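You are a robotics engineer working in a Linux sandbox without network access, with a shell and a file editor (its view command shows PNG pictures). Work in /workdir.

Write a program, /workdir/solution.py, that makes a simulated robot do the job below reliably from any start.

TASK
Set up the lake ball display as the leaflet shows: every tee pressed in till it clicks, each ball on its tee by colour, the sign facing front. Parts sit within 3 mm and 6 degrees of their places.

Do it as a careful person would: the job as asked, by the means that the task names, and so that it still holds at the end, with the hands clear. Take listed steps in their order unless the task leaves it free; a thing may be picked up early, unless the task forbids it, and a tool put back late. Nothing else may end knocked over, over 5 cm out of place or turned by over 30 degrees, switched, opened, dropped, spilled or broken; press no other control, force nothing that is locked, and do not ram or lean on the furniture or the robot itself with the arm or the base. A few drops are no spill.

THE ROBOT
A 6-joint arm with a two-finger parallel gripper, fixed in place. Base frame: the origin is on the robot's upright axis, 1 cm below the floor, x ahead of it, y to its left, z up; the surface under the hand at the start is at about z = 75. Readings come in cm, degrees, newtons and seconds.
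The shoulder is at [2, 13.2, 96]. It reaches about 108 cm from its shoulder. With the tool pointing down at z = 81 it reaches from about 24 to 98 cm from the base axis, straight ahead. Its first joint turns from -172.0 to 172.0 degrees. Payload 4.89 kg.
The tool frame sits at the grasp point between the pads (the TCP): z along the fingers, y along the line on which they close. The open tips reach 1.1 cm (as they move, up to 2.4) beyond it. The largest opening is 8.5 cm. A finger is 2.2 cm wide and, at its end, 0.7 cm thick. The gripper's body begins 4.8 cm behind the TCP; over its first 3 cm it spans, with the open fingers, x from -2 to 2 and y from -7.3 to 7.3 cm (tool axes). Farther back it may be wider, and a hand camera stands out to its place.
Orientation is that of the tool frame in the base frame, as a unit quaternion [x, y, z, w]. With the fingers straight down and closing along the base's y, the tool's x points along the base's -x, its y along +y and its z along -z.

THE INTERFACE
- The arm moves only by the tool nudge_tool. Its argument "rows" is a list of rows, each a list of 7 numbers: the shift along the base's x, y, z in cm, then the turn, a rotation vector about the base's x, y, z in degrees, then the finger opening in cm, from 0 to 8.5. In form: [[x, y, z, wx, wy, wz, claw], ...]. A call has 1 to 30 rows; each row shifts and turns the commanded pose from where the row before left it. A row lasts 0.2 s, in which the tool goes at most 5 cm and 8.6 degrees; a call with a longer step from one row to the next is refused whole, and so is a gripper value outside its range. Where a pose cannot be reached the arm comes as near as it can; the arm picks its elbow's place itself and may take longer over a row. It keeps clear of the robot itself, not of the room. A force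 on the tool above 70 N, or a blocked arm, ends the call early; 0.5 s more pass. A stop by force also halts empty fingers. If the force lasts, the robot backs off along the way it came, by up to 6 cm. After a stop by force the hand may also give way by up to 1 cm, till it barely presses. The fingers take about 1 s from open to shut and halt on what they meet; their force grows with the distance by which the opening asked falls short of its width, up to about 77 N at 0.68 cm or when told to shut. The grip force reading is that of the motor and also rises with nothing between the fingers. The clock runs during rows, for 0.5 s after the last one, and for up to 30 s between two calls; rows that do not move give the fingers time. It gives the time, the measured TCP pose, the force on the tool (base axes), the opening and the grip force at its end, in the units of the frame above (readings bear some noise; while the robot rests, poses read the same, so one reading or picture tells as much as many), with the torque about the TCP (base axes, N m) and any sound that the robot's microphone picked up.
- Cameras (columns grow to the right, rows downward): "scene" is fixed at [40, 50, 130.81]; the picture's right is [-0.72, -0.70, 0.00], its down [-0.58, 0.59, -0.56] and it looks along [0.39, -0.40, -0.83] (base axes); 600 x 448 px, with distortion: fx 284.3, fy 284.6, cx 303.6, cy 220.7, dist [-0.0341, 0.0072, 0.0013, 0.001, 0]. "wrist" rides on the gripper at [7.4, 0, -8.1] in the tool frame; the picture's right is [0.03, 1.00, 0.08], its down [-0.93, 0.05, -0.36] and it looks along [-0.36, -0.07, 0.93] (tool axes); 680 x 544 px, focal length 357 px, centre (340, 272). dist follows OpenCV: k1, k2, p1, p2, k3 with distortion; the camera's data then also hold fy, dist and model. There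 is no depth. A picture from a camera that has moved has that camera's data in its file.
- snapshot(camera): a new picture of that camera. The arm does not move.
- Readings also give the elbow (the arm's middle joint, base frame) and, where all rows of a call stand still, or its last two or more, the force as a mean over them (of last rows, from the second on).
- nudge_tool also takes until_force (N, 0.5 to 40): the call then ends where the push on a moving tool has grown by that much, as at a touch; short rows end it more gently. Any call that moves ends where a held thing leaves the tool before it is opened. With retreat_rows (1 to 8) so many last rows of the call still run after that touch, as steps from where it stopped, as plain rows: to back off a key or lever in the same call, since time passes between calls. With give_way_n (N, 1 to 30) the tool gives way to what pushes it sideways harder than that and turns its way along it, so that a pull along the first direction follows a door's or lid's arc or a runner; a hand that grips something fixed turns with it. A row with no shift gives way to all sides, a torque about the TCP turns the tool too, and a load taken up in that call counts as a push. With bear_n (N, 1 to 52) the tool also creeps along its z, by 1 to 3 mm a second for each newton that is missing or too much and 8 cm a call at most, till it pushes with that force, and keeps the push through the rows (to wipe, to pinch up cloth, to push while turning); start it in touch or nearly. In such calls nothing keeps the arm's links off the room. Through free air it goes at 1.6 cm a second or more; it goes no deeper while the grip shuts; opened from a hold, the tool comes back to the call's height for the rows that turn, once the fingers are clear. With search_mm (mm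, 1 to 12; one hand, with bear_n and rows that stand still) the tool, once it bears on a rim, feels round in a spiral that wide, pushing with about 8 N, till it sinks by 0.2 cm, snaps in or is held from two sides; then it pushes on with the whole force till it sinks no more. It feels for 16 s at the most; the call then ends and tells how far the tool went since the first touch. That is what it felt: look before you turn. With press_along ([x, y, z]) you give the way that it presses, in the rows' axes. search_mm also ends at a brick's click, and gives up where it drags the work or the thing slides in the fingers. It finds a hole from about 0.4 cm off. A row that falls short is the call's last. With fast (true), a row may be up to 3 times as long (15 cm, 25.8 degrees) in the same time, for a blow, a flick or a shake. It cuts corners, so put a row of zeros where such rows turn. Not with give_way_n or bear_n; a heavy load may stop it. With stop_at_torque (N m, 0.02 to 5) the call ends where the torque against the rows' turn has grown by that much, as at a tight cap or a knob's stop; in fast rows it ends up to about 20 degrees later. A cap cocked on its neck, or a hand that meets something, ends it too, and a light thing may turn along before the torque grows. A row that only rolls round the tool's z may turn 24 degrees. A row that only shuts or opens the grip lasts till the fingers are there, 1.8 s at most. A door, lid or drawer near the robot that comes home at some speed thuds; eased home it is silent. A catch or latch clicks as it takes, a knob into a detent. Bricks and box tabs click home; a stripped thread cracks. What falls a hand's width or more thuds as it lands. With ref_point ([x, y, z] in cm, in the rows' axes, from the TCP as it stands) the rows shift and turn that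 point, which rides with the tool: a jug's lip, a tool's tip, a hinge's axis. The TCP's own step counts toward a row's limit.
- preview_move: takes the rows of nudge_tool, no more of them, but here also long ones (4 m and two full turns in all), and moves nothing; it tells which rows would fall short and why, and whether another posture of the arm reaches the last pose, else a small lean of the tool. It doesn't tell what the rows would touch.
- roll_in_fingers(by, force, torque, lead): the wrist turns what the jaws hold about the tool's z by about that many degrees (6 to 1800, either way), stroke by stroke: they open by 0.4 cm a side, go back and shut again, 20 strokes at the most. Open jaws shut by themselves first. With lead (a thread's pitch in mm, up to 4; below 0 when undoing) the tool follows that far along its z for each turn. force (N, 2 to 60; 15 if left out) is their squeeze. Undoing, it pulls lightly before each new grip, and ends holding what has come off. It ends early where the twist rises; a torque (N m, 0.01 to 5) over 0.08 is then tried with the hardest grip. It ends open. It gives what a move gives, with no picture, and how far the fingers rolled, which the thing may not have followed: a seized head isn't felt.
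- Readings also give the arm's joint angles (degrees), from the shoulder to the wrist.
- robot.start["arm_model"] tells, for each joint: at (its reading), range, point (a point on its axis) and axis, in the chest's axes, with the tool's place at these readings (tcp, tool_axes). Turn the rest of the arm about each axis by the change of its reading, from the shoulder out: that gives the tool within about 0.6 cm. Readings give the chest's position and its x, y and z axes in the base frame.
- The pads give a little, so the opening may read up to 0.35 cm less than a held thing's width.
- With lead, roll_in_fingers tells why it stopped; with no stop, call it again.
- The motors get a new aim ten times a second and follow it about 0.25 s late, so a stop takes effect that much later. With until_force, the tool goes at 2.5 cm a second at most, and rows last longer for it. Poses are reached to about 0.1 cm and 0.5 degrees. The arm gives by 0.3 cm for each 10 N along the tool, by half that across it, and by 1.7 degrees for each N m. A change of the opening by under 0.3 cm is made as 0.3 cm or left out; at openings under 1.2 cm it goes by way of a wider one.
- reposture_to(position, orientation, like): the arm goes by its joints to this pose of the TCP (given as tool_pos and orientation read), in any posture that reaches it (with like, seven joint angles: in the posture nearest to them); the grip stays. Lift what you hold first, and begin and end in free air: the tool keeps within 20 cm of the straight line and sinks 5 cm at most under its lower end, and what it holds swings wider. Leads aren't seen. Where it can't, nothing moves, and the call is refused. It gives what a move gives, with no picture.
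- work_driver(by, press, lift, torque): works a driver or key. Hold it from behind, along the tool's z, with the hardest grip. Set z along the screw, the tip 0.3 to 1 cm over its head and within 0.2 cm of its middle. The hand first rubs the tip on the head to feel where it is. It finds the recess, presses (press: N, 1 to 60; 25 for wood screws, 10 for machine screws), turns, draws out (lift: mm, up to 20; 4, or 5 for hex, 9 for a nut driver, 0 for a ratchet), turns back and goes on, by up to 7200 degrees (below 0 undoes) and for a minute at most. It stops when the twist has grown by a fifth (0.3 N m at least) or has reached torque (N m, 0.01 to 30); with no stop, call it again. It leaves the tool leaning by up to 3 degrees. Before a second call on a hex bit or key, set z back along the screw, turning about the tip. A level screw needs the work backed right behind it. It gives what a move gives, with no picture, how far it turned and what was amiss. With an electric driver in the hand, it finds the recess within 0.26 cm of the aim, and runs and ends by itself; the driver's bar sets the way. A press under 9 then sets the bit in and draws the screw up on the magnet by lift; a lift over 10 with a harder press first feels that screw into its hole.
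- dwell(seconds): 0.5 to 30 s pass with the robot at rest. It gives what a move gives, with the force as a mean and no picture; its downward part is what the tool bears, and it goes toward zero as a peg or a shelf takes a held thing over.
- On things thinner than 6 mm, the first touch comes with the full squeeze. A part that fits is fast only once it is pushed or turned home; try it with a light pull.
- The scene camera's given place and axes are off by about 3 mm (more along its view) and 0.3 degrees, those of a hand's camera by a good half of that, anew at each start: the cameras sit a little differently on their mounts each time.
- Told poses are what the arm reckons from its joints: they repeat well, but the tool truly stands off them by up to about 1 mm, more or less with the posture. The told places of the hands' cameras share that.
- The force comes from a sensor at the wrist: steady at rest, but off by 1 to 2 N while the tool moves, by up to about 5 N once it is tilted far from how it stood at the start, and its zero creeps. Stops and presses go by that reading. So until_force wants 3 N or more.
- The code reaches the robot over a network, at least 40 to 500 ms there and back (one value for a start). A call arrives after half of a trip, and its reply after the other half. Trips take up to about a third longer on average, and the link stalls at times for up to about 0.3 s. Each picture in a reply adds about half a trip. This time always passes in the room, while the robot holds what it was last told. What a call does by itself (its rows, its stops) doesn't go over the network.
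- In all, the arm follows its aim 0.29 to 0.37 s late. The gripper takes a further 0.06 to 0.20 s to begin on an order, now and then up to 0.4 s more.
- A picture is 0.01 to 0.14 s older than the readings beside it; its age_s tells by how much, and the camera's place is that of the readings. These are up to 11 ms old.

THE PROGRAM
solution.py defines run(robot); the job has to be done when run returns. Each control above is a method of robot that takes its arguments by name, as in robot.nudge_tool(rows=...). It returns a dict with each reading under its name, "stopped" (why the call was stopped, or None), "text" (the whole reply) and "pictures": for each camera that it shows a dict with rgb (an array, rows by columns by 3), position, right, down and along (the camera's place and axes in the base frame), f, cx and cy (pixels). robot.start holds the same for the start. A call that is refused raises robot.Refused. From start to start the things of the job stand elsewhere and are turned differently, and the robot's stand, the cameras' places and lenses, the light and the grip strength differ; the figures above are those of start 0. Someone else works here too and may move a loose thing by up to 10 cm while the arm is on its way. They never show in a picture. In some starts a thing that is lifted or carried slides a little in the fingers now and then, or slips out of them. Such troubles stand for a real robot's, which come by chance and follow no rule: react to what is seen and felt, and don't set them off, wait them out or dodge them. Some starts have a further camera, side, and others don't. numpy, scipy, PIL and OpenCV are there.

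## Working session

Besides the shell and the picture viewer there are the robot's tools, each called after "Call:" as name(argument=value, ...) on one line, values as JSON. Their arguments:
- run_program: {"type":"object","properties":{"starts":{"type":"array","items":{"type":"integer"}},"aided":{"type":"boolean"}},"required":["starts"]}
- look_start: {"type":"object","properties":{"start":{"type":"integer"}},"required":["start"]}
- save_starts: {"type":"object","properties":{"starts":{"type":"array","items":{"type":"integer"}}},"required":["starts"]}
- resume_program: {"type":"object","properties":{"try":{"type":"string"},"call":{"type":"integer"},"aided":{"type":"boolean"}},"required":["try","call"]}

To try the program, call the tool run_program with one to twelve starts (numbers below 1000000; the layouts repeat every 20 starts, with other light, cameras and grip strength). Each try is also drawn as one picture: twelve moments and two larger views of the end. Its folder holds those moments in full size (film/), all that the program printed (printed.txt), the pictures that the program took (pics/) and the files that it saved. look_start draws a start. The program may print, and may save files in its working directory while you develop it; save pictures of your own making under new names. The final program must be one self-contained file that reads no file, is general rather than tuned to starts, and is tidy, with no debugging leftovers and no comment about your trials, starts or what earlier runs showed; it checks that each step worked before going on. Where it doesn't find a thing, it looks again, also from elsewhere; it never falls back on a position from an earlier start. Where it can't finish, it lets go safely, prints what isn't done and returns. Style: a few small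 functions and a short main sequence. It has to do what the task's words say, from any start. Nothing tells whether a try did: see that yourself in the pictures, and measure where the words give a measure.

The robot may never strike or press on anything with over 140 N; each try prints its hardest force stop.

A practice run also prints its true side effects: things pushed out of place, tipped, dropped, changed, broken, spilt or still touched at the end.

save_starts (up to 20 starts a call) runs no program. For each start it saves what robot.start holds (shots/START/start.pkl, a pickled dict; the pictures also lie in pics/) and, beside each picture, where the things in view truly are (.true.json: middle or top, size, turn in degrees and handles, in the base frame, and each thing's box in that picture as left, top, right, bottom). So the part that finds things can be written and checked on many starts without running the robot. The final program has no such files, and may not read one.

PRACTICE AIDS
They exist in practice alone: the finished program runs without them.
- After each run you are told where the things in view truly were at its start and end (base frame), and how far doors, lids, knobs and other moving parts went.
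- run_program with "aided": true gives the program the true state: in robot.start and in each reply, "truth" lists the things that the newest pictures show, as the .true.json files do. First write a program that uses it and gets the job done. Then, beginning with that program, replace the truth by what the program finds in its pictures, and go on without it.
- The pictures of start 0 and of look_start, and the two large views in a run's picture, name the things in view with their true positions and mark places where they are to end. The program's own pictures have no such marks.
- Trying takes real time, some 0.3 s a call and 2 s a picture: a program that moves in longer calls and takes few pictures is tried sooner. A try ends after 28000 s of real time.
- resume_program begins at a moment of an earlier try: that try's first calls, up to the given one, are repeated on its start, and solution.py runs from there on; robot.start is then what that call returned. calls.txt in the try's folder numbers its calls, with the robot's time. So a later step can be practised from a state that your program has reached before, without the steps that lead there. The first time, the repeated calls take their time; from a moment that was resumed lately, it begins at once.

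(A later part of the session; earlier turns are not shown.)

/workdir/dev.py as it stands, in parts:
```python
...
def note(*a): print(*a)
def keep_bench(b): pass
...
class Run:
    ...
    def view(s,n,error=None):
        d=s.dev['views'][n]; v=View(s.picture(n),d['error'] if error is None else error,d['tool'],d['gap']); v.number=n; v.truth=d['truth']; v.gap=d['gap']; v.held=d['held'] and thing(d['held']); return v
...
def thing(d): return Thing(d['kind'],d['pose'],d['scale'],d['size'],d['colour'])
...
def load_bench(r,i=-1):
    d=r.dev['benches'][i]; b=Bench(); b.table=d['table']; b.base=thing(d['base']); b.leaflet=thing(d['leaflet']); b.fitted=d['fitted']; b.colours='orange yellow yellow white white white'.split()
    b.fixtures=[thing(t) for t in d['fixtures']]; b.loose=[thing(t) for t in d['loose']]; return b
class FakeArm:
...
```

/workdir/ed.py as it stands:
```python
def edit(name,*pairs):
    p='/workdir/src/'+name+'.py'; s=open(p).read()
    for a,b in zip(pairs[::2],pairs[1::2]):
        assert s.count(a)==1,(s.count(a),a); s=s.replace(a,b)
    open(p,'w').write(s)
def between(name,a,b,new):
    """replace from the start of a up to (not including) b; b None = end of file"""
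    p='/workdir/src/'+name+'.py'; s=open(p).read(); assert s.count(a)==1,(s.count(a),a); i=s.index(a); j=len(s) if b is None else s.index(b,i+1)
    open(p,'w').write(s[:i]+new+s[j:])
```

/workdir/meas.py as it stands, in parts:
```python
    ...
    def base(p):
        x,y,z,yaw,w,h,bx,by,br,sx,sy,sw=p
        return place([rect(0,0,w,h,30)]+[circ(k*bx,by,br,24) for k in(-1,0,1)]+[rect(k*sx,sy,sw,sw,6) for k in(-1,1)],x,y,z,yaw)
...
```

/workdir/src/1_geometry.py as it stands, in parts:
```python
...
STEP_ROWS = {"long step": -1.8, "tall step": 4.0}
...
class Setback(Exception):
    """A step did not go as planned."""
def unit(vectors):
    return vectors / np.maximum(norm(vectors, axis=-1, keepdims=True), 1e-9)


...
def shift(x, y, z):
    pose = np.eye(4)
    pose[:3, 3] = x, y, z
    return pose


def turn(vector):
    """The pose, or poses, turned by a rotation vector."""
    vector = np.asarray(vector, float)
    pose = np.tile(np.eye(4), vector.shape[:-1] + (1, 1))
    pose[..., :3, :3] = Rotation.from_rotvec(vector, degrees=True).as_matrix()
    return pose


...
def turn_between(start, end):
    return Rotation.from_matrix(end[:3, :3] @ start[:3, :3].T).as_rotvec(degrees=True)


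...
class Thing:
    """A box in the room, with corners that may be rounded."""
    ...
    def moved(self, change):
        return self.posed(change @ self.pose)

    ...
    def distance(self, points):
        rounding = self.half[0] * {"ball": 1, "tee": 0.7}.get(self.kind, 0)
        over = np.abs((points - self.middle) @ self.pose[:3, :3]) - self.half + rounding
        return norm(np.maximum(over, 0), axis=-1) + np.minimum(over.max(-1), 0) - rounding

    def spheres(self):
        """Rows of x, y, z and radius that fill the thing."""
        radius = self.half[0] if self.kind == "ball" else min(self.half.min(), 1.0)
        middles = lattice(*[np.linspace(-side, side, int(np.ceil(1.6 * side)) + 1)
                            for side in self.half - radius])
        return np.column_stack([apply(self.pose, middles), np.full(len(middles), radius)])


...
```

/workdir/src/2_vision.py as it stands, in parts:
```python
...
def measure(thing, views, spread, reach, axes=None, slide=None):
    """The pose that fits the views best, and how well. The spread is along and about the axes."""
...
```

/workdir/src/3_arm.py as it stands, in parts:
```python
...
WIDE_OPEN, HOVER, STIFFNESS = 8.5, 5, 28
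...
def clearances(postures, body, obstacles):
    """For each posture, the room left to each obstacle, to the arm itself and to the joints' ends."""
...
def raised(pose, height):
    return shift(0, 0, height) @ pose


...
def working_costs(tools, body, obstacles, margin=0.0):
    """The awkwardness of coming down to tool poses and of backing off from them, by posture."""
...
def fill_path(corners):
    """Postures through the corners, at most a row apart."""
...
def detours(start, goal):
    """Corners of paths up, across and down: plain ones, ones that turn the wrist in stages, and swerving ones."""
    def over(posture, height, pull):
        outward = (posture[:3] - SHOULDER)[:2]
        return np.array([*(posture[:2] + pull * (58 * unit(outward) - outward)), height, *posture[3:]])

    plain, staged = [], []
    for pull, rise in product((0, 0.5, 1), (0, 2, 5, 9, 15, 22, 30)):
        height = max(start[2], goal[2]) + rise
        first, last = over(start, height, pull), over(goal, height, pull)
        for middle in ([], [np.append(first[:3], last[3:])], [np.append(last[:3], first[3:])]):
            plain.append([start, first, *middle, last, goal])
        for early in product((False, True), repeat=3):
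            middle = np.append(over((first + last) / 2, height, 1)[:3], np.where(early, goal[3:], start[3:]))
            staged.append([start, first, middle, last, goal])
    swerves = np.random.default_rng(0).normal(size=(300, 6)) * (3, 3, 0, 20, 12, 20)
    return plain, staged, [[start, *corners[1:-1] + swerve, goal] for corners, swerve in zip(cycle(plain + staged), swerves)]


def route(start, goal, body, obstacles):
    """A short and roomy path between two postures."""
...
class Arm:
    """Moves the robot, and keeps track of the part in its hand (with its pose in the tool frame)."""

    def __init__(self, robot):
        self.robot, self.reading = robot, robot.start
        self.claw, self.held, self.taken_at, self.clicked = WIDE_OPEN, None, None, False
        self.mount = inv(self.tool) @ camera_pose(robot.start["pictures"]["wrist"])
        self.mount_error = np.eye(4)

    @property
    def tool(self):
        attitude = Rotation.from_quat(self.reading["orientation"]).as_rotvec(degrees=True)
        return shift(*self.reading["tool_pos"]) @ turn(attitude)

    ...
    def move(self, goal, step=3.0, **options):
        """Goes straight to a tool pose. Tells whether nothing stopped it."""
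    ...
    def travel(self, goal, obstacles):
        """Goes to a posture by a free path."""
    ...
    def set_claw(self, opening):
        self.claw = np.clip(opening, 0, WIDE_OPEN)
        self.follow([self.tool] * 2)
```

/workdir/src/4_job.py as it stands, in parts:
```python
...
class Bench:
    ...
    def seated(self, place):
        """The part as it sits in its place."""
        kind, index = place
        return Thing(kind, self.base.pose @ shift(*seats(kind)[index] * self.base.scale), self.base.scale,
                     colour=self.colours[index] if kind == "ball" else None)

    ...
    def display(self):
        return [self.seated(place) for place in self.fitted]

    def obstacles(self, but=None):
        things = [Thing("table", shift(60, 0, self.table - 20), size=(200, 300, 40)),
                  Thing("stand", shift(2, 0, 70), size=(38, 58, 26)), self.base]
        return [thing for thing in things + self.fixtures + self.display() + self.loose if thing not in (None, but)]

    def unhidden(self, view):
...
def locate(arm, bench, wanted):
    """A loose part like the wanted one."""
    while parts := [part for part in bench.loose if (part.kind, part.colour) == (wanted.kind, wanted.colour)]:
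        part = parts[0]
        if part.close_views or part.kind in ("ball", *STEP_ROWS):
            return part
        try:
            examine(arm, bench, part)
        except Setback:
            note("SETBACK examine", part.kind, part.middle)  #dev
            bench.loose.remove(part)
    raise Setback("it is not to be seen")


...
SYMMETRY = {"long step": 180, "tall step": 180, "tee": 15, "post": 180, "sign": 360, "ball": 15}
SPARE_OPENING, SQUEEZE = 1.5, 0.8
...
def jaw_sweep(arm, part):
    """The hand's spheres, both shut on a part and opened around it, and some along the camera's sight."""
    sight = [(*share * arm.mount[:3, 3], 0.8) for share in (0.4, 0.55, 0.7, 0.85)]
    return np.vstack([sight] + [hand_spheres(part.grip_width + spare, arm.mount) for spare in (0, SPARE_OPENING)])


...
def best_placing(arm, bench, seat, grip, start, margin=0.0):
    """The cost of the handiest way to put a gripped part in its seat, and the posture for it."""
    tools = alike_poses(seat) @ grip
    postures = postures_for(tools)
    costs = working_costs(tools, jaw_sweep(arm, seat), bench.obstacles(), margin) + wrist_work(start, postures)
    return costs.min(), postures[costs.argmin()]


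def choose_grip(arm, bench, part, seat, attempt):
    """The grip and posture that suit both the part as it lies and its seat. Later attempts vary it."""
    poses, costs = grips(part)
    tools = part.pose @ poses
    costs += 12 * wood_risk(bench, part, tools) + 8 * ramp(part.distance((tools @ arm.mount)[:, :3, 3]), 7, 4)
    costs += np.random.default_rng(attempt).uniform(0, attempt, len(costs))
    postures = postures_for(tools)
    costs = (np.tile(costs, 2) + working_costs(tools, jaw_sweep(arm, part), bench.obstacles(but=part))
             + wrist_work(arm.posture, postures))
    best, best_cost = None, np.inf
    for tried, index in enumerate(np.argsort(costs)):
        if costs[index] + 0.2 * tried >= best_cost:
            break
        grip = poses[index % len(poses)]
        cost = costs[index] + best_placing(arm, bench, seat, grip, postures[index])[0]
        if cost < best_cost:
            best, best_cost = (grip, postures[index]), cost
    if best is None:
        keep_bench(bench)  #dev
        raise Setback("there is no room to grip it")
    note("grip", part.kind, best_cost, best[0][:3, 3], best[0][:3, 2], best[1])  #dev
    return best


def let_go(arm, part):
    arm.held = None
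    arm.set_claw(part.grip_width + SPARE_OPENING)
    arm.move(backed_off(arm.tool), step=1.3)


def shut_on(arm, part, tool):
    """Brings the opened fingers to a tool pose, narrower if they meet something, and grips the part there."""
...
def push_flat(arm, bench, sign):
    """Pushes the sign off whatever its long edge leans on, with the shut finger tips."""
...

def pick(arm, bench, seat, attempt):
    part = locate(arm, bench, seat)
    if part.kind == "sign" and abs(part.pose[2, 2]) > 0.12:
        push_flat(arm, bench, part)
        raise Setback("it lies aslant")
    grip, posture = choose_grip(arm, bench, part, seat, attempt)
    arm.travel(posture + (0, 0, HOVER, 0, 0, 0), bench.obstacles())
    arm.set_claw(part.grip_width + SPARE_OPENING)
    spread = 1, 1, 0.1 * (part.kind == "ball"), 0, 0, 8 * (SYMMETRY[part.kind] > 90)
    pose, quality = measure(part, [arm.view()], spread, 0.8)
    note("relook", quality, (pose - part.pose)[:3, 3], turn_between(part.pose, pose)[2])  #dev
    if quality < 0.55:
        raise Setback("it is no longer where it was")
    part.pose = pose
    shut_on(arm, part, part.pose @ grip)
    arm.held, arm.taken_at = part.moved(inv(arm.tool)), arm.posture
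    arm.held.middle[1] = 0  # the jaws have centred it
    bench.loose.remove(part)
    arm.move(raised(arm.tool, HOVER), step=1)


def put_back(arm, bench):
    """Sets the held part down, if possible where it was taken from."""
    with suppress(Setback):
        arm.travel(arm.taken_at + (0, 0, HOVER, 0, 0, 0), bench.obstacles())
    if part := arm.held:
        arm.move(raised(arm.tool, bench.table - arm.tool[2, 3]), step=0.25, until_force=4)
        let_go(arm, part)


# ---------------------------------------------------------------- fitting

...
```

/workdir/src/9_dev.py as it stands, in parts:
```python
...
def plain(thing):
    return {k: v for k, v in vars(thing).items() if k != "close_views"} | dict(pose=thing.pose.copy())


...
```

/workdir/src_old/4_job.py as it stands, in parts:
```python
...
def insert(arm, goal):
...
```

```bash
cd /workdir && cat src/2_vision.py
```

```text
# ---------------------------------------------------------------- pictures

def finger_tip(gap):
    """How far the finger tips reach beyond the TCP at an opening."""
    return np.sqrt(5.75 ** 2 - (gap / 2 - 0.57) ** 2) - 3.3


def camera_pose(picture):
    return frame(picture["position"], np.array(picture["along"]), picture["right"])


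class View:
    """A picture of the wrist camera, with the pixels that the fingers leave free."""

    def __init__(self, picture, mount_error, tool, gap):
        self.focal = np.array([picture["f"], picture.get("fy", picture["f"])])
        self.centre = np.array([picture["cx"], picture["cy"]]) - 0.5
        rgb = np.asarray(picture["rgb"], np.float32)
        if "dist" in picture:
            lens = np.diag([*self.focal, 1.0])
            lens[:2, 2] = self.centre
            rgb = cv2.undistort(rgb, lens, np.array(picture["dist"], float))
        self.rgb = cv2.GaussianBlur(rgb, (0, 0), 0.7)
        self.pose = camera_pose(picture) @ mount_error
        self.tool = tool
        self.free = np.ones(rgb.shape[:2], np.float32)
        inner, tip = gap / 2, finger_tip(gap)
        pad = lattice((-1.15, 1.15), (inner, inner + 1.3), (tip + 0.1, tip - 4))
        links = np.vstack([lattice((-2, 2), (inner, inner + 3.4), [tip - 3.7]),
                           lattice((-2, 2), (inner / 2, 7.5), [-5.5])])
        for block, side in product((pad, links), (-1, 1)):
            self.cover(apply(tool, block * (1, side, 1)))
        self.table_rgb = table_colour(self)

    @property
    def eye(self):
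        return self.pose[:3, 3]

    def pixels(self, local):
        return local[..., :2] / np.maximum(local[..., 2:], 0.3) * self.focal + self.centre

    def project(self, points):
        return self.pixels((points - self.eye) @ self.pose[:3, :3])

    def rays(self, pixels):
        flat = (np.asarray(pixels) - self.centre) / self.focal
        return unit(flat @ self.pose[:3, :2].T + self.pose[:3, 2])

    def cast(self, pixels, height):
        rays = self.rays(pixels)
        return self.eye + rays * (height - self.eye[2]) / np.minimum(rays[..., 2:], -1e-3)

    def cover(self, corners):
        """Leaves out the pixels in which a body with these corners lies."""
        hull = cv2.convexHull(self.project(corners).round().astype(np.int32))
        cv2.fillConvexPoly(self.free, hull, 0)

    def sees(self, points):
        return sample(self.free, self.project(points)) > 0.99

    def colours(self, points):
        return sample(self.rgb, self.project(points))

    def likeness(self, colour, points):
        return likeness(self.colours(points), colour, self.table_rgb)

    def blobs(self, colour, least_area):
        return blob_middles(likeness(self.rgb, colour, self.table_rgb) * self.free > 0.5, least_area)


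def sample(image, pixels):
    grid = np.asarray(pixels, np.float32)
    values = cv2.remap(image, grid if grid.ndim == 3 else grid.reshape(1, -1, 2), None, cv2.INTER_LINEAR)
    return values.reshape(grid.shape[:-1] + image.shape[2:])


def ramp(value, low, high):
    return np.clip((value - low) / (high - low), 0, 1)


def likeness(rgb, colour, table_rgb):
    """How well pixels fit a colour, from 0 to 1. Pale and dark ones are told against the table's."""
    red, green, blue = np.moveaxis(np.log(rgb + 8), -1, 0)
    table_red, table_green, table_blue = np.log(table_rgb + 8)
    cool = blue - red - (table_blue - table_red)
    felt = ramp(green - red, 0.2, 0.4) * ramp(green - blue, 0.1, 0.25) * ramp(green - table_green, -1.3, -1)
    if colour == "green":
        return felt
    if colour == "pink":
        return ramp(red - green, 0.16, 0.36) * ramp(blue - green, -0.13, 0.1)
    if colour == "wood":
        return ramp(cool, -0.2, -0.4) * ramp(red - green, 0.08, 0.16)
    if colour == "white":
        return ramp(cool, 0, 0.15) * ramp(blue - table_blue, -0.2, 0.1) * ramp(abs(red - green), 0.3, 0.2)
    return ramp(cool, 0.03, 0.2) * (1 - felt)


def table_colour(view):
    points = lattice(np.arange(32, 90, 1.0), np.arange(-45, 65, 1.0), [ROUGH_TABLE_HEIGHT])
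    rgb = view.colours(points)
    plain = view.sees(points) & (rgb.min(1) > 0.55 * rgb.max(1)) & (rgb.max(1) > 70)
    return np.median(rgb[plain], axis=0) if plain.sum() > 30 else np.percentile(view.rgb, 70, axis=(0, 1))


def blob_middles(mask, least_area):
    _, _, stats, middles = cv2.connectedComponentsWithStats(mask.astype(np.uint8))
    return middles[1:][stats[1:, cv2.CC_STAT_AREA] >= least_area]


# ---------------------------------------------------------------- outlines

def straight_edge(start, end, outward):
    """Rows of a point on an edge, the edge's direction there and the way out of the part."""
    count = int(np.clip(2.5 * norm(end - start), 7, 36))
    return np.array([(point, unit(end - start), outward)
                     for point in np.linspace(start, end, count + 2)[1:-1]])


def square_edge(middle, first, second, sense=1):
    return np.vstack([straight_edge(middle + out - along, middle + out + along, sense * unit(out))
                      for out, along in ((first, second), (-first, second), (second, first), (-second, first))])


def round_edge(middle, radius, axis=Z, sense=1, count=16):
    spokes = np.array([heading(angle) for angle in np.arange(count) * 360 / count])
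    spokes = spokes @ frame(middle, axis, np.eye(3)[np.abs(axis).argmin()])[:3, :3].T
    return np.stack([middle + radius * spokes, np.cross(axis, spokes), sense * spokes], axis=1)


def felt_outline(kind, half):
    top = half[2]
    edges = [square_edge(Z * top, X * half[0], Y * half[1])]
    edges += [round_edge((x, y, top), BUSH_RADIUS, sense=-1) for x, y in BUSHES[kind]]
    edges += [round_edge((x, y, top), DOWEL_HOLE_RADIUS, sense=-1) for x, y in DOWEL_HOLES[kind]]
    if kind == "base":
        edges += [square_edge(np.array([x, y, top]), X * SOCKET_WIDTH / 2, Y * SOCKET_WIDTH / 2, -1)
                  for x, y in SOCKETS]
    return np.vstack(edges)


def box_outline(half, eye):
    """The edges between a face that the eye sees and one that it does not."""
    arms, edges = np.diag(half), []
    for (i, j, k), first, second in product(((0, 1, 2), (1, 2, 0), (2, 0, 1)), (-1, 1), (-1, 1)):
        if (first * eye[i] > half[i]) != (second * eye[j] > half[j]):
            middle = first * arms[i] + second * arms[j]
            edges.append(straight_edge(middle - arms[k], middle + arms[k], unit(middle)))
    return np.vstack(edges)


def post_outline(half, eye):
    """The long face that is turned most to the eye."""
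    facing, across = (X, Y) if abs(eye[0]) > abs(eye[1]) else (Y, X)
    return square_edge(facing * np.sign(eye @ facing) * half[0], across * half[0], Z * half[2])


def tee_outline(eye, with_pin):
    """The points of a stack of rings that no other ring hides."""
    heights = np.arange(-205 if with_pin else -55, 206, 10) / 100
    radii = np.interp(heights, *TEE_PROFILE.T)
    toward = unit(eye)
    side = unit(np.cross(Z, toward + 1e-6 * X))
    up, depth = np.cross(toward, side), np.cross(Z, side) * np.copysign(1, toward[2])
    squash = max(abs(toward[2]), 0.3)
    rings, angles = np.array(list(product(range(len(heights)), range(0, 360, 15)))).T
    across, along = np.cos(np.radians(angles)), np.sin(np.radians(angles))
    u, v = radii[rings] * across, heights[rings] * up[2] + radii[rings] * along * squash
    shown = (np.hypot(u[:, None], (v[:, None] - heights * up[2]) / squash) > radii - 0.004).all(1)
    points = np.outer(heights[rings], Z) + np.outer(u, side) + np.outer(radii[rings] * along, depth)
    outward = unit(np.outer(across, side) + np.outer(along / squash, up))
    return np.stack([points, np.cross(toward, outward), outward], axis=1)[shown]


def outline(thing, eye, held):
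    """The edges by which a thing is measured, for an eye given in its full-size frame."""
    half = thing.size / 2
    if thing.kind in BUSHES:
        return felt_outline(thing.kind, half)
    if thing.kind == "tee":
        return tee_outline(eye, with_pin=held or thing.pose[2, 2] < 0.7)
    if thing.kind == "ball":
        share = (half[0] / norm(eye)) ** 2
        return round_edge(eye * share, half[0] * np.sqrt(1 - share), unit(eye), count=60)
    if thing.kind == "post":
        return post_outline(half, eye)
    if thing.kind == "leaflet":
        return square_edge(np.array([*PLAN_MIDDLE, 0]), X * PLAN_SIZE[0] / 2, Y * PLAN_SIZE[1] / 2)
    return box_outline(half, eye)


# The mixes of red, green and blue that fall off at a thing's edge; for the others any change counts.
EDGE_MIXES = {"base": [(-1, 1, 0)], "long step": [(-1, 1, 0)], "tall step": [(-1, 1, 0)],
              "tee": [(0.5, -1, 0.5)], "sign": [(-0.9, 0, 0.55), (1, -1, 0)], "leaflet": [(-0.6, 0, 0)]}
EDGE_STEP, FAINTEST_EDGE = 0.25, 6


def edge_profiles(thing, view, local, span, held):
    """The outline's visible points, their pixels and normals, and the contrast along each normal."""
    points, directions, outward = np.moveaxis(outline(thing, inv(local)[:3, 3], held), 1, 0)
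    pixels = view.pixels(apply(local, points))
    normals = unit(view.pixels(apply(local, points + 0.01 * directions)) - pixels)[:, ::-1] * (1, -1)
    away = view.pixels(apply(local, points + 0.01 * outward)) - pixels
    normals *= np.sign((away * normals).sum(1, keepdims=True))
    offsets = np.arange(-span - 1, span + 1.01, EDGE_STEP)
    lines = pixels[:, None] + normals[:, None] * offsets[:, None]
    rgb = sample(view.rgb, lines)
    free = sample(np.ones_like(view.free) if held else view.free, lines) > 0.99
    lag = round(2 / EDGE_STEP)
    change, free = rgb[:, :-lag] - rgb[:, lag:], free[:, :-lag] & free[:, lag:]
    if thing.kind in EDGE_MIXES and not (held and thing.kind == "sign"):
        contrast = np.max([change @ mix for mix in EDGE_MIXES[thing.kind]], axis=0)
    else:
        contrast = 0.6 * norm(change, axis=2)
    seen = free[:, free.shape[1] // 2]
    return points[seen], pixels[seen], normals[seen], (contrast * free)[seen]


def common_offsets(normals, contrast, span):
    """How far along each normal the best shift of the whole outline leads."""
    steps = np.arange(-span, span + 0.1, 1.0)
    shifts = lattice(steps, steps, [0])[:, :2]
    shifts = shifts[norm(shifts, axis=1) <= span]
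    offsets = shifts @ normals.T
    votes = np.sqrt(contrast.clip(0, 50))[np.arange(len(normals)), ((offsets + span) / EDGE_STEP).round().astype(int)]
    return offsets[(votes.mean(1) * (1 - 0.1 * norm(shifts, axis=1) / span)).argmax()]


def find_edges(thing, view, local, window, reach, held):
    """Outline points with the pixel and normal of the edge found for each, and how many were in view."""
    span = window + min(round(reach * view.focal[0] / norm(local[:3, 3])), 40)
    points, pixels, normals, contrast = edge_profiles(thing, view, local, span, held)
    if not len(points):
        return points, pixels, normals, 0
    offsets = np.arange(contrast.shape[1]) * EDGE_STEP - span
    expected = common_offsets(normals, contrast, span) if reach else np.zeros(len(points))
    apart = np.abs(offsets - expected[:, None])
    peaks = offsets[(contrast * (apart <= window) * (1 - 0.2 * (apart / window) ** 2)).argmax(1)]
    near = contrast * (np.abs(offsets - peaks[:, None]) <= 1.5)
    crest = (near - 0.75 * near.max(1, keepdims=True)).clip(0)
    found = (near.max(1) > FAINTEST_EDGE) & (np.abs(peaks - expected) < window - 0.1)
    places = (crest @ offsets)[found] / crest.sum(1)[found]
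    return points[found], pixels[found] + normals[found] * places[:, None], normals[found], len(points)


def match_outline(thing, views, placement, spread, reach, slide=None):
    """Finds the change, of about the given spread, for which placement(change, view) lays the
    thing's outline on the edges in the views. Also gives the share of the outline that fits.
    For a thing in the hand, slide is the change at which the search begins."""
    held = slide is not None
    spread = np.append(spread, 1.0 if held else 0.3)  # the last unknown is how far blur moves every edge
    scaled, identity = np.zeros(len(spread)), np.eye(len(spread))
    if held:
        scaled[:6] = slide / np.maximum(spread[:6], 1e-6)

    def misses(guess):
        change = guess * spread
        return change[-1] + np.concatenate([
            ((view.pixels(apply(placement(change, view), points)) - pixels) * normals).sum(1)
            for view, (points, pixels, normals, _) in zip(views, edges)])

    for window, search in ((5, reach), (5, 0), (4, 0), (3, 0), (3, 0)):
        edges = [find_edges(thing, view, placement(scaled * spread, view), window, search, held) for view in views]
        for tolerance in (8, 3, 1.5) if search else (1.5, 0.7):
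            miss = misses(scaled)
            slopes = np.column_stack([(misses(scaled + 0.01 * step) - miss) / 0.01 for step in identity])
            weighted = slopes.T / (1 + (miss / tolerance) ** 2) ** 2
            scaled -= np.linalg.solve(weighted @ slopes + identity, weighted @ miss + scaled)
    in_view = sum(edge[3] for edge in edges)
    return (scaled * spread)[:-1], (np.abs(misses(scaled)) < 1.2).sum() / max(in_view, 25)


def measure(thing, views, spread, reach, axes=None, slide=None):
    """The pose that fits the views best, and how well. The spread is along and about the axes."""
    axes = shift(*thing.middle) if axes is None else axes
    inner = inv(axes) @ thing.pose
    change, quality = match_outline(
        thing, views, lambda change, view: inv(view.pose) @ axes @ twist(change) @ inner @ zoom(thing.scale),
        spread, reach, slide)
    found = thing.posed(axes @ twist(change) @ inner)
    if thing.colour and colour_of(found, views) != thing.colour:
        quality = 0
    return found.pose, quality


def calibrate(base, views):
    """Corrects the base's pose and scale, and gives the error of the camera's mount."""
    def placement(change, view):
        return inv(view.pose @ twist(change[7:13])) @ base.pose @ twist(change) @ zoom(base.scale + change[6])

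    change, quality = match_outline(base, views, placement, [1, 1, 1, 0, 0, 3, 0.04] + [0.25] * 6, 1.5)
    if quality < 0.6:
        raise Setback("the base does not show clearly")
    base.pose, base.scale = base.pose @ twist(change), base.scale + change[6]
    return twist(change[7:13])


# ---------------------------------------------------------------- finding things

CELL, MAP_CELLS, MAP_MIDDLE = 0.25, 600, np.array([58, 10])


def map_points(cells, height):
    flat = (np.asarray(cells) - MAP_CELLS / 2) * CELL + MAP_MIDDLE
    return np.concatenate([flat, np.full(flat.shape[:-1] + (1,), height)], axis=-1)


def colour_map(views, colour, height):
    """A map of the work area that tells where the views show a colour at this height."""
    points = map_points(np.dstack(np.meshgrid(np.arange(MAP_CELLS), np.arange(MAP_CELLS))), height)
    total, weights = 0, 0.01
    for view in views:
        weight = view.sees(points) * unit(points - view.eye)[..., 2] ** 4
        total, weights = total + weight * view.likeness(colour, points), weights + weight
    return (total / weights).astype(np.float32)


def patch_scores(chart, length, width):
    """How well a patch that lies along the map's rows is filled and stands out at each cell."""
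    def mean(x, y, size_x, size_y):
        blurred = cv2.blur(chart, (int(size_x / CELL) | 1, int(size_y / CELL) | 1))
        return np.roll(blurred, (round(y / CELL), round(x / CELL)), axis=(0, 1))

    inside = np.min([mean(third * length / 3, 0, length / 3 - 0.2, width - 0.4) for third in (-1, 0, 1)], axis=0)
    around = [mean(0, side * (width / 2 + 0.9), length, 0.6) for side in (-1, 1)]
    around += [mean(side * (length / 2 + 0.9), 0, 0.6, width) for side in (-1, 1)]
    return inside - (np.mean(around, axis=0) + np.max(around, axis=0)) / 2


def find_patches(views, colour, height, length, width):
    """Poses of the patches of a colour and size, best first, with x along their length."""
    chart = colour_map(views, colour, height)
    best, angles = np.zeros_like(chart), np.zeros_like(chart)
    for angle in range(0, 180, 3) if length > width else [0]:
        spin = cv2.getRotationMatrix2D((MAP_CELLS / 2, MAP_CELLS / 2), angle, 1)
        scores = patch_scores(cv2.warpAffine(chart, spin, chart.shape), length, width)
        scores = cv2.warpAffine(cv2.blur(scores, (3, 3)), cv2.invertAffineTransform(spin), chart.shape)
        angles[scores > best] = angle
        best = np.maximum(best, scores)
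    poses = []
    while best.max() > 0.25 and len(poses) < 10:
        row, column = np.unravel_index(best.argmax(), best.shape)
        poses.append(shift(*map_points((column, row), height)) @ turn(Z * angles[row, column]))
        taken = ((float(column), float(row)), ((length + 2) / CELL, (width + 2) / CELL), float(angles[row, column]))
        cv2.fillConvexPoly(best, cv2.boxPoints(taken).astype(np.int32), 0)
    return poses


def clearest(views, point, count=3):
    """The views that look most steeply down on a point."""
    return sorted((view for view in views if view.sees(point)), key=lambda view: unit(point - view.eye)[2])[:count]


def mean_likeness(views, points, colour):
    values = np.concatenate([view.likeness(colour, points)[view.sees(points)] for view in views])
    return values.sum() / max(len(values), 1)


def find_base(views, table):
    scale = 0.96
    length, width, thickness = np.array(SIZES["base"]) * scale
    for pose in find_patches(views, "green", table + thickness, length, width):
        near, matches = clearest(views, pose[:3, 3], 4), []
        for way in (0, 180) if len(near) > 1 else ():
            base = Thing("base", pose @ shift(0, 0, -thickness / 2) @ turn(Z * way), scale)
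            for _ in range(2):
                change, quality = match_outline(
                    base, near, lambda change, view: inv(view.pose) @ base.pose @ twist(change) @ zoom(base.scale + change[6]),
                    (1, 1, 1, 0, 0, 4, 0.04), 1.5)
                base.pose, base.scale = base.pose @ twist(change), base.scale + change[6]
            holes = base.points([(x, y, base.size[2] / 2) for x, y in BUSHES["base"] + SOCKETS])
            matches.append((quality - mean_likeness(near, holes, "green"), base))
        if matches and max(score for score, _ in matches) > 0.2:
            return max(matches, key=lambda match: match[0])[1]
    raise Setback("the base is not to be seen")


def plan_points(leaflet, points):
    """Where points of the display are drawn in the leaflet's plan."""
    drawn = np.asarray(points) * (1, 1, 0) * PLAN_SIZE[0] / SIZES["base"][0]
    return leaflet.points(drawn + (*PLAN_MIDDLE, 0))


def find_leaflet(views, table):
    """The leaflet, known by its plan: a green field with six balls, on white paper."""
    height = table + 0.3 + (LEAFLET_SIZE[1] / 2 + PLAN_MIDDLE[1]) * np.sin(np.radians(LEAFLET_SLOPE))
    field = square_edge(np.zeros(3), 11.5 * X, 9.9 * Y)[:, 0]
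    paper = square_edge(np.zeros(3), 15 * X, 11.7 * Y)[:, 0]
    guesses = []
    for view in views:
        for pixel in view.blobs("green", 300):
            for angle in range(-130, -49, 10):
                pose = shift(*view.cast(pixel, height)) @ turn(Z * angle) @ turn(X * LEAFLET_SLOPE)
                leaflet = Thing("leaflet", pose @ shift(-PLAN_MIDDLE[0], -PLAN_MIDDLE[1], 0), size=LEAFLET_SIZE)
                if view.sees(plan_points(leaflet, paper)).all():
                    shares = [mean_likeness([view], plan_points(leaflet, points), "green")
                              for points in (field, paper, seats("ball"))]
                    guesses.append((shares[0] - shares[1] - shares[2], leaflet))
    for score, leaflet in sorted(guesses, key=lambda guess: -guess[0])[:6]:
        middle = plan_points(leaflet, [(0, 0, 0)])[0]
        leaflet.pose, quality = measure(leaflet, clearest(views, middle), (1, 1, 0.2, 0, 0, 8), 1, shift(*middle))
        if score > 0.3 and quality > 0.6:
            return leaflet
    raise Setback("the leaflet is not to be seen")


def ball_colour(rgb):
    red, green, blue = np.log(rgb[rgb[:, 0] >= 0.75 * rgb[:, 0].max()] + 8).T
    redness, yellowness = np.percentile([red - green, green - blue], 65, axis=1)
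    return "orange" if redness > 0.23 else "yellow" if yellowness > 0.35 else "white"


def colour_of(ball, views):
    inside = ball.points(lattice(*[(-1, 0, 1)] * 3))
    return ball_colour(np.vstack([view.colours(inside) for view in views]))


def read_colours(leaflet, views):
    """The colour that the plan shows on each tee."""
    spot = lattice((-0.7, 0, 0.7), (-0.7, 0, 0.7), [0])
    spots = [plan_points(leaflet, seat + spot) for seat in seats("ball")]
    whole = [view for view in views if view.sees(np.vstack(spots)).all()]
    if not whole:
        raise Setback("the leaflet's plan is hidden")
    view = min(whole, key=lambda view: norm(view.eye - spots[0][0]))
    return [ball_colour(view.colours(points)) for points in spots]


def find_parts(kind, views, level, scale):
    """The parts of a kind that the views show lying on a level."""
    size = np.array(SIZES[kind]) * scale
    colour, top, depth, length, width, attitude = {
        "long step": ("green", size[2], size[2] / 2, size[0], size[1], np.eye(4)),
        "tall step": ("green", size[2], size[2] / 2, size[0], size[1], np.eye(4)),
        "post": ("white", size[0], size[0] / 2, size[2], size[0], frame((0, 0, 0), X, Y)),
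        "sign": ("slate", 3 * size[1], size[1] / 2, size[0], size[2], turn(X * -90)),
    }[kind]
    for pose in find_patches(views, colour, level + top, length, width):
        part = Thing(kind, pose @ shift(0, 0, -depth) @ attitude, scale)
        if near := clearest(views, part.middle, 2):
            part.pose, quality = measure(part, near, (1, 1, 0.3, 0, 0, 8), 1)
            if quality > 0.55:
                yield part


def round_middles(view, height, radius):
    """The points at a height around which a view shows the outline of a ball."""
    slopes = np.array([cv2.Sobel(view.rgb, -1, *order) for order in ((1, 0), (0, 1))])
    rows, columns = np.nonzero(cv2.Canny(*slopes.astype(np.int16), 25, 50, L2gradient=True) * view.free)
    pixels, slopes = np.column_stack([columns, rows]), slopes[:, rows, columns]
    along = unit(slopes[::-1, np.arange(len(rows)), norm(slopes, axis=0).argmax(1)].T) * (1, -1)
    rims, across = view.cast(pixels, height), unit(np.cross(view.rays(pixels), view.rays(pixels + along)))
    middles = np.vstack([rims + radius * across, rims - radius * across])
    shares = (middles - view.eye) @ view.pose[:3, 2] / (2 * np.pi * radius * view.focal[0])
    votes = np.histogram2d(*view.project(middles).T[::-1], [np.arange(side + 1) - 0.5 for side in view.free.shape],
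                           weights=shares * (unit(middles - view.eye)[:, 2] < -0.7))[0]
    return view.cast(blob_middles(cv2.boxFilter(votes, -1, (5, 5), normalize=False) > 0.3, 2), height)


def find_balls(views, table, scale):
    """The balls that two views show, best first."""
    radius, matches = SIZES["ball"][0] * scale / 2, []
    for point in np.vstack([round_middles(view, table + 1.5 * radius, radius) for view in views]):
        ball, near = Thing("ball", shift(*point), scale), clearest(views, point)
        if len(near) > 1 and all(norm(other.middle - point) > 0.7 for _, other in matches):
            ball.pose, quality = measure(ball, near, (1, 1, 1.5, 0, 0, 0), 1.5)
            ball.colour = colour_of(ball, near)
            if quality > 0.65:
                matches.append((quality, ball))
    return [ball for _, ball in sorted(matches, key=lambda match: -match[0])]


def spot_tees(views, table, scale):
    """Rough places of tees, the clearly pink and steeply seen ones first."""
    spots = []
    for view in views:
        for point in view.cast(view.blobs("pink", 25), table + 2.9):
            pinkness, slope = np.log(view.colours(point) + 8) @ (1, -2, 1), unit(point - view.eye)[2]
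            if pinkness > 0.45 and slope < -0.8:
                spots.append((slope + (pinkness < 0.65), Thing("tee", shift(*point), scale)))
    return [tee for _, tee in sorted(spots, key=lambda spot: spot[0])]


def tee_likeness(tee, views):
    """How pink the views are along a tee, less how pink they are around it."""
    axis = tee.points(np.outer(np.linspace(-0.4, 1.9, 8), Z))
    score = mean_likeness(views, axis, "pink")
    for view in views:
        points, _, outward = np.moveaxis(outline(tee, apply(inv(tee.pose), [view.eye])[0], False), 1, 0)
        inner, outer = (mean_likeness([view], tee.points(points + way * outward), "pink") for way in (-0.12, 0.2))
        score += (inner - outer) / len(views)
    return score / 2


def crossings(first, second, table):
    """The points near the table at which two views both show something pink."""
    rays = [view.rays(view.blobs("pink", 60)) for view in (first, second)]
    for one, other in product(*rays):
        lengths = np.linalg.lstsq(np.column_stack([one, -other]), second.eye - first.eye, rcond=None)[0]
        ends = first.eye + lengths[0] * one, second.eye + lengths[1] * other
        if norm(ends[0] - ends[1]) < 0.5 and 0 < ends[0][2] - table < 10:
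            yield np.mean(ends, axis=0)


def find_tees(views, table, scale):
    """The tees that close views from different sides show, standing or lying."""
    matches = []
    for point in (point for pair in zip(views, views[1:]) for point in crossings(*pair, table)):
        poses = [shift(*point) @ shift(0, 0, -0.8)]
        poses += [frame(point, heading(angle), Z) @ shift(0, 0, -0.5) for angle in range(0, 360, 15)]
        tee = max((Thing("tee", pose, scale) for pose in poses), key=lambda guess: tee_likeness(guess, views))
        tee.pose, quality = measure(tee, views, (0.3, 0.3, 0.3, 8, 8, 0), 0.2, tee.pose)
        matches.append((min(quality, tee_likeness(tee, views)), tee))
    tees = []
    for score, tee in sorted(matches, key=lambda match: -match[0]):
        apart = [norm(view.project(tee.middle) - view.project(other.middle)) for view, other in product(views, tees)]
        if score > 0.55 and min(apart, default=99) > 12:
            tees.append(tee)
    return tees


def slot_contrast(post, views):
    """How much darker than the shaft the place of the post's slot looks."""
    contrasts = [0]
    for view, side in product(views, (-1, 1)):
        slot, shaft = (post.points(lattice([side * post.size[0] / 2], (-0.1, 0, 0.1), np.linspace(low, low + 1.2, 6)))
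                       for low in (5.5, 3.6))
        if side * unit(view.eye - slot[0]) @ post.pose[:3, 0] > 0.3 and view.sees(np.vstack([slot, shaft])).all():
            contrasts.append(np.log(view.colours(shaft)[:, 2].mean() / view.colours(slot)[:, 2].mean()))
    return max(contrasts)


def title_contrast(sign, views):
    """How much white lettering shows where the sign's title belongs."""
    title = sign.points(lattice(np.linspace(-7.3, 7.3, 120), [-sign.size[1] / 2], np.linspace(0.4, 1.6, 5)))
    steps = []
    for view in views:
        blue, seen = view.colours(title)[:, 2], view.sees(title)
        if unit(view.eye - sign.middle) @ sign.pose[:3, 1] < -0.15:
            steps.extend(np.abs(blue[5:] - blue[:-5])[seen[5:] & seen[:-5]])
    return sum(steps) / max(len(steps), 200) / 40


def orient(part, views):
    """Turns a post's or the sign's pose the way round that the views show. Tells whether they do."""
    if part.kind == "post":
        contrast, turns = slot_contrast, [turn(Y * end) @ turn(Z * roll) for end in (0, 180) for roll in (0, 90)]
    else:
        contrast, turns = title_contrast, [np.eye(4), turn(Y * 180)]
    scores = np.array([contrast(Thing(part.kind, part.pose @ way, part.scale), views) for way in turns])
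    part.pose = part.pose @ turns[scores.argmax()]
    second, best = np.sort(scores)[-2:]
    return best > 0.15 and best > 1.7 * second


def find_cash_box(views, table, leaflet):
    """Boxes around whatever is big and grey to the left of the leaflet."""
    return [Thing("cash box", pose @ shift(0, 0, -3), size=(21, 16, 10))
            for pose in find_patches(views, "slate", table + 8, 21, 16)
            if (inv(leaflet.pose) @ pose)[0, 3] < -leaflet.half[0] and norm(pose[:3, 3] - SHOULDER) > 70]
```

```bash
cd /workdir && cat > t.py <<'E'
from dev import *
from collections import Counter
r=Run('027_start601')
for call,start,goal,body,obs in r.dev['routes']:
    obs=[thing(t) for t in obs]; names=[t.kind for t in obs]+['own']+['j%d'%i for i in range(6)]
    print(call,start,goal)
    c=clearances(np.array([start,goal]),body,obs); least=np.minimum(c.min(0)-0.1,0.8)
    print({n:round(l,2) for n,l in zip(names,least) if l<0.8})
    for g in detours(start,goal):
        C=Counter(); best=(-99,)
        for corners in g[::2]:
            path=fill_path(np.array(corners)); room=clearances(path,body,obs)-least
            bad=tuple(n for n,m in zip(names,room.min(0)) if m<=0); C[bad]+=1
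            if room.min()>best[0]: best=(room.min(),bad,np.array(corners),path[room.min(1).argmin()])
        print(C.most_common(5)); print(best)
    break
E
time python t.py
```

```text
43 [  28.92  -11.47   83.46  178.6  -105.     83.9 ] [ 25.02  40.78 120.     9.63  92.71 -15.58]
{}
[(('own', 'j1', 'j2', 'j3'), 13), (('own', 'j2', 'j3'), 10), (('own', 'j0', 'j1', 'j2', 'j3'), 3), (('wall', 'own', 'j2', 'j3'), 3), (('j1', 'j3'), 2)]
(np.float64(-21.01450382537399), ('j1', 'j3'), array([[  28.92,  -11.47,   83.46,  178.6 , -105.  ,   83.9 ],
       [  28.92,  -11.47,  120.  ,  178.6 , -105.  ,   83.9 ],
       [  25.02,   40.78,  120.  ,  178.6 , -105.  ,   83.9 ],
       [  25.02,   40.78,  120.  ,    9.63,   92.71,  -15.58],
       [  25.02,   40.78,  120.  ,    9.63,   92.71,  -15.58]]), array([  25.02,   40.78,  120.  ,  178.6 , -105.  ,   83.9 ]))
[(('own', 'j2', 'j3'), 46), (('own', 'j1', 'j2', 'j3'), 29), (('card', 'own', 'j2', 'j3'), 5), (('j1', 'j3'), 3), (('own', 'j1', 'j3'), 1)]
(np.float64(-20.132707545046994), ('j1', 'j3'), array([[  28.92,  -11.47,   83.46,  178.6 , -105.  ,   83.9 ],
       [  43.39,  -18.71,  120.  ,  178.6 , -105.  ,   83.9 ],
       [  58.44,   24.78,  120.  ,    9.63, -105.  ,   83.9 ],
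       [  27.76,   46.67,  120.  ,    9.63,   92.71,  -15.58],
       [  25.02,   40.78,  120.  ,    9.63,   92.71,  -15.58]]), array([  43.39,  -18.71,  120.  ,  178.6 , -105.  ,   83.9 ]))
[(('own', 'j1', 'j2', 'j3'), 59), (('own', 'j2', 'j3'), 47), (('j2', 'j3'), 7), (('wall', 'own', 'j2', 'j3'), 6), (('own', 'j0', 'j1', 'j2', 'j3'), 5)]
(np.float64(-4.357899411990675), ('j1',), array([[  28.92,  -11.47,   83.46,  178.6 , -105.  ,   83.9 ],
       [  61.48,  -24.05,  125.  ,  103.15, -101.87,   83.39],
       [  34.12,   54.48,  125.  ,  103.15, -101.87,   83.39],
       [  34.12,   54.48,  125.  ,  -65.82,   95.84,  -16.08],
       [  25.02,   40.78,  120.  ,    9.63,   92.71,  -15.58]]), array([  48.45,   13.35,  125.  ,  103.15, -101.87,   83.39]))
real	0m4.983s
user	0m4.718s
sys	0m0.365s
```

```bash
cd /workdir && python - <<'E'
from ed import *
edit('3_arm','''    for pull, rise in product((0, 0.5, 1), (0, 2, 5, 9, 15, 22, 30)):
        height = max(start[2], goal[2]) + rise
        first, last = over(start, height, pull), over(goal, height, pull)
        for middle in ([], [np.append(first[:3], last[3:])], [np.append(last[:3], first[3:])]):
            plain.append([start, first, *middle, last, goal])
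''','''    for pull, rise in product((0, 0.5, 1), (0, 2, 5, 9, 15, 22, 30, -10, -20)):
        height = max(start[2], goal[2]) + rise
        first, last = over(start, height, pull), over(goal, height, pull)
        for middle in ([], [np.append(first[:3], last[3:])], [np.append(last[:3], first[3:])]):
            (plain if rise >= 0 else staged).append([start, first, *middle, last, goal])
''')
E
cat > t.py <<'E'
from dev import *
import glob,os
for d in sorted(glob.glob('runs/02[0-9]*'))+sorted(glob.glob('runs/01[89]*')):
  if not os.path.exists(d+'/log.txt') or 'no free path' not in open(d+'/log.txt').read(): continue
  r=Run(d[5:])
  for call,start,goal,body,obs in r.dev['routes'][:4]:
    obs=[thing(t) for t in obs]
    t0=time.time()
    try: p=route(start,goal,body,obs); print(d,call,start,goal,len(p),p[:,2].min(),clearances(p,body,obs).min(),time.time()-t0)
    except Setback as s: print(d,call,start,goal,s,time.time()-t0)
E
time python t.py
```

```text
runs/027_start601 43 [  28.92  -11.47   83.46  178.6  -105.     83.9 ] [ 25.02  40.78 120.     9.63  92.71 -15.58] 86 83.46 2.7167247719546026 10.610542058944702
runs/027_start601 43 [  28.92  -11.47   83.46  178.6  -105.     83.9 ] [ 34.32  34.97 120.     9.63  92.71 -15.58] 80 83.46 1.6705431499142236 10.298185586929321
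runs/027_start601 43 [  28.92  -11.47   83.46  178.6  -105.     83.9 ] [ 19.91  42.8  120.     9.63  92.71 -15.58] 88 83.46 2.7167247719546026 11.0823233127594
runs/018_start18 191 [ 52.74  32.68  83.51  70.4  129.7  -13.  ] [ 55.99 -34.47  85.58 -11.2   82.85 -18.43] 30 83.51 1.7459500612632155 4.832587718963623
runs/018_start18 191 [ 52.74  32.68  83.51  70.4  129.7  -13.  ] [ 25.02  40.78 120.     9.63  92.71 -15.58] 29 83.51 1.7459500612632155 5.724592447280884
runs/018_start18 191 [ 52.74  32.68  83.51  70.4  129.7  -13.  ] [ 34.32  34.97 120.     9.63  92.71 -15.58] 27 83.51 1.7459500612632155 5.393583059310913
runs/018_start18 191 [ 52.74  32.68  83.51  70.4  129.7  -13.  ] [ 19.91  42.8  120.     9.63  92.71 -15.58] 30 83.51 1.7459500612632155 5.84354567527771
real	0m54.218s
user	0m51.889s
sys	0m1.794s
```

```bash
cd /workdir && cp -r src src_027 && python - <<'E'
from ed import *
edit('4_job','''    def obstacles(self, but=None):
        things = [Thing("table", shift(60, 0, self.table - 20), size=(200, 300, 40)),
                  Thing("stand", shift(2, 0, 70), size=(38, 58, 26)), self.base]
        return [thing for thing in things + self.fixtures + self.display() + self.loose if thing not in (None, but)]
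''','''    def obstacles(self):
        things = [Thing("table", shift(60, 0, self.table - 20), size=(200, 300, 40)),
                  Thing("stand", shift(2, 0, 70), size=(38, 58, 26)), self.base]
        return [thing for thing in things + self.fixtures + self.display() + self.loose if thing]
''',
'''    """A loose part like the wanted one."""
''','''    """Takes a loose part like the wanted one off the list."""
''',
'''        if part.close_views or part.kind in ("ball", *STEP_ROWS):
            return part
''','''        if part.close_views or part.kind in ("ball", *STEP_ROWS):
            bench.loose.remove(part)
            return part
''',
'''def choose_grip(arm, bench, part, seat, attempt):
    """The grip and posture that suit both the part as it lies and its seat. Later attempts vary it."""
''','''def choose_grip(arm, bench, part, seat, attempt=0):
    """The grip and posture, if any, that suit both the part as it lies and its seat. Later attempts vary it."""
''',
'''    costs = (np.tile(costs, 2) + working_costs(tools, jaw_sweep(arm, part), bench.obstacles(but=part))
''','''    costs = (np.tile(costs, 2) + working_costs(tools, jaw_sweep(arm, part), bench.obstacles())
''',
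'''    if best is None:
        keep_bench(bench)  #dev
        raise Setback("there is no room to grip it")
    note("grip", part.kind, best_cost, best[0][:3, 3], best[0][:3, 2], best[1])  #dev
    return best
''','''    best and note("grip", part.kind, best_cost, best[0][:3, 3], best[0][:3, 2], best[1])  #dev
    return best
''')
between('4_job','def pick(arm, bench, seat, attempt):','# ---------------------------------------------------------------- fitting','''def take(arm, bench, part, grip, posture):
    """Checks from above that a part is still there, grips it and lifts it."""
    arm.travel(posture + (0, 0, HOVER, 0, 0, 0), bench.obstacles() + [part])
    arm.set_claw(part.grip_width + SPARE_OPENING)
    spread = 1, 1, 0.1 * (part.kind == "ball"), 0, 0, 8 * (SYMMETRY[part.kind] > 90)
    pose, quality = measure(part, [arm.view()], spread, 0.8)
    note("relook", quality, (pose - part.pose)[:3, 3], turn_between(part.pose, pose)[2])  #dev
    if quality < 0.55:
        raise Setback("it is no longer where it was")
    part.pose = pose
    shut_on(arm, part, part.pose @ grip)
    arm.held, arm.rest = part.moved(inv(arm.tool)), arm.posture
    arm.held.middle[1] = 0  # the jaws have centred it
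    arm.move(raised(arm.tool, HOVER), step=1)


def set_down(arm, bench):
    """Sets the held part down, if possible at its place of rest."""
    with suppress(Setback):
        arm.travel(arm.rest + (0, 0, HOVER, 0, 0, 0), bench.obstacles())
    if part := arm.held:
        arm.move(raised(arm.tool, bench.table - arm.tool[2, 3]), step=0.25, until_force=4)
        let_go(arm, part)


def lay_handier(arm, bench, part, seat):
    """Turns a part on the table, or brings it nearer, so that it can be gripped for its seat."""
    inward = unit((bench.base.middle - part.middle) * (1, 1, 0))
    for pull, angle in product((0, 8), (50, -50, 100, -100, 150, -150, 0)):
        spot = part.moved(shift(*part.middle + pull * inward) @ turn(Z * angle) @ shift(*-part.middle))
        room = min(thing.distance(spot.spheres()[:, :3]).min() for thing in [bench.base, *bench.fixtures, *bench.loose])
        if room > 3 and choose_grip(arm, bench, spot, seat) and (choice := choose_grip(arm, bench, part, spot)):
            take(arm, bench, part, *choice)
            arm.rest = best_placing(arm, bench, spot, choice[0], arm.posture)[1]
            set_down(arm, bench)
            return


def pick(arm, bench, seat, attempt):
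    part = locate(arm, bench, seat)
    if part.kind == "sign" and abs(part.pose[2, 2]) > 0.12:
        push_flat(arm, bench, part)
        raise Setback("it lies aslant")
    if choice := choose_grip(arm, bench, part, seat, attempt):
        take(arm, bench, part, *choice)
    else:
        bench.loose.insert(0, part); keep_bench(bench); bench.loose.remove(part)  #dev
        if attempt:
            lay_handier(arm, bench, part, seat)
        raise Setback("there is no room to grip it")


''')
edit('4_job','put_back(arm, bench)','set_down(arm, bench)')
edit('3_arm','''    """Moves the robot, and keeps track of the part in its hand (with its pose in the tool frame)."""
''','''    """Moves the robot and keeps track of the part in its hand."""
''','''        self.claw, self.held, self.taken_at, self.clicked = WIDE_OPEN, None, None, False
''','''        self.claw, self.clicked = WIDE_OPEN, False
        self.held = None  # its pose is in the tool frame
        self.rest = None  # a posture in which it can be set down
''')
E
grep -n "but=\|taken_at\|put_back\|# ---------------------------------------------------------------- fitting" src/*.py; cat > t.py <<'E'
from dev import *
import dev
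r=Run('027_start601'); b=load_bench(r,-1); arm=FakeArm(r)
part=b.loose.pop(0)
def take(*a): print('take',a[3:])
def set_down(arm,b): print('rest',arm.rest)
dev.take=take; dev.set_down=set_down
t0=time.time(); lay_handier(arm,b,part,b.seated(('post',1))); print(time.time()-t0)
for n in ('027_start614','027_start615'):
    r=Run(n)
    for i,d in enumerate(r.dev['benches']):
        print(n,d['call'],[(t['kind'],t['colour'],t['pose'][:3,3].round(1).tolist()) for t in d['loose'] if t['pose'][1,3]>20 and t['pose'][0,3]<85 and (d['call']>200)],[(t['pose'][:3,3].round(1).tolist()) for t in d['fixtures'][3:]])
E
python t.py
```

```text
src/4_job.py:375:# ---------------------------------------------------------------- fitting
2.309871196746826
027_start614 20 [] [[104.0, 46.5, 79.1], [79.2, 75.2, 79.1]]
027_start614 234 [('ball', 'white', [62.5, 39.5, 76.9]), ('ball', 'white', [64.9, 52.5, 76.9]), ('ball', 'yellow', [63.7, 46.0, 76.9]), ('ball', 'white', [70.2, 44.8, 77.0]), ('ball', 'yellow', [69.0, 38.3, 77.0]), ('ball', 'orange', [71.4, 51.3, 77.0]), ('ball', 'orange', [70.4, 50.7, 79.6])] [[104.0, 46.5, 79.1], [79.2, 75.2, 79.1]]
027_start614 250 [('ball', 'white', [62.5, 39.6, 76.9]), ('ball', 'yellow', [69.0, 38.4, 76.9]), ('ball', 'yellow', [63.7, 46.0, 77.0]), ('ball', 'white', [70.2, 44.9, 76.9]), ('ball', 'white', [64.9, 52.5, 76.9]), ('ball', 'orange', [71.4, 51.3, 77.0])] [[80.5, 70.5, 79.1]]
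027_start615 20 [] [[109.0, 31.0, 78.1], [94.8, 62.2, 78.1], [112.0, 67.2, 78.1]]
027_start615 303 [('ball', 'white', [68.9, 57.2, 74.3])] [[109.0, 31.0, 78.1], [94.8, 62.2, 78.1], [112.0, 67.2, 78.1]]
027_start615 319 [('ball', 'white', [68.5, 56.6, 75.8])] [[92.8, 69.5, 78.1]]
```

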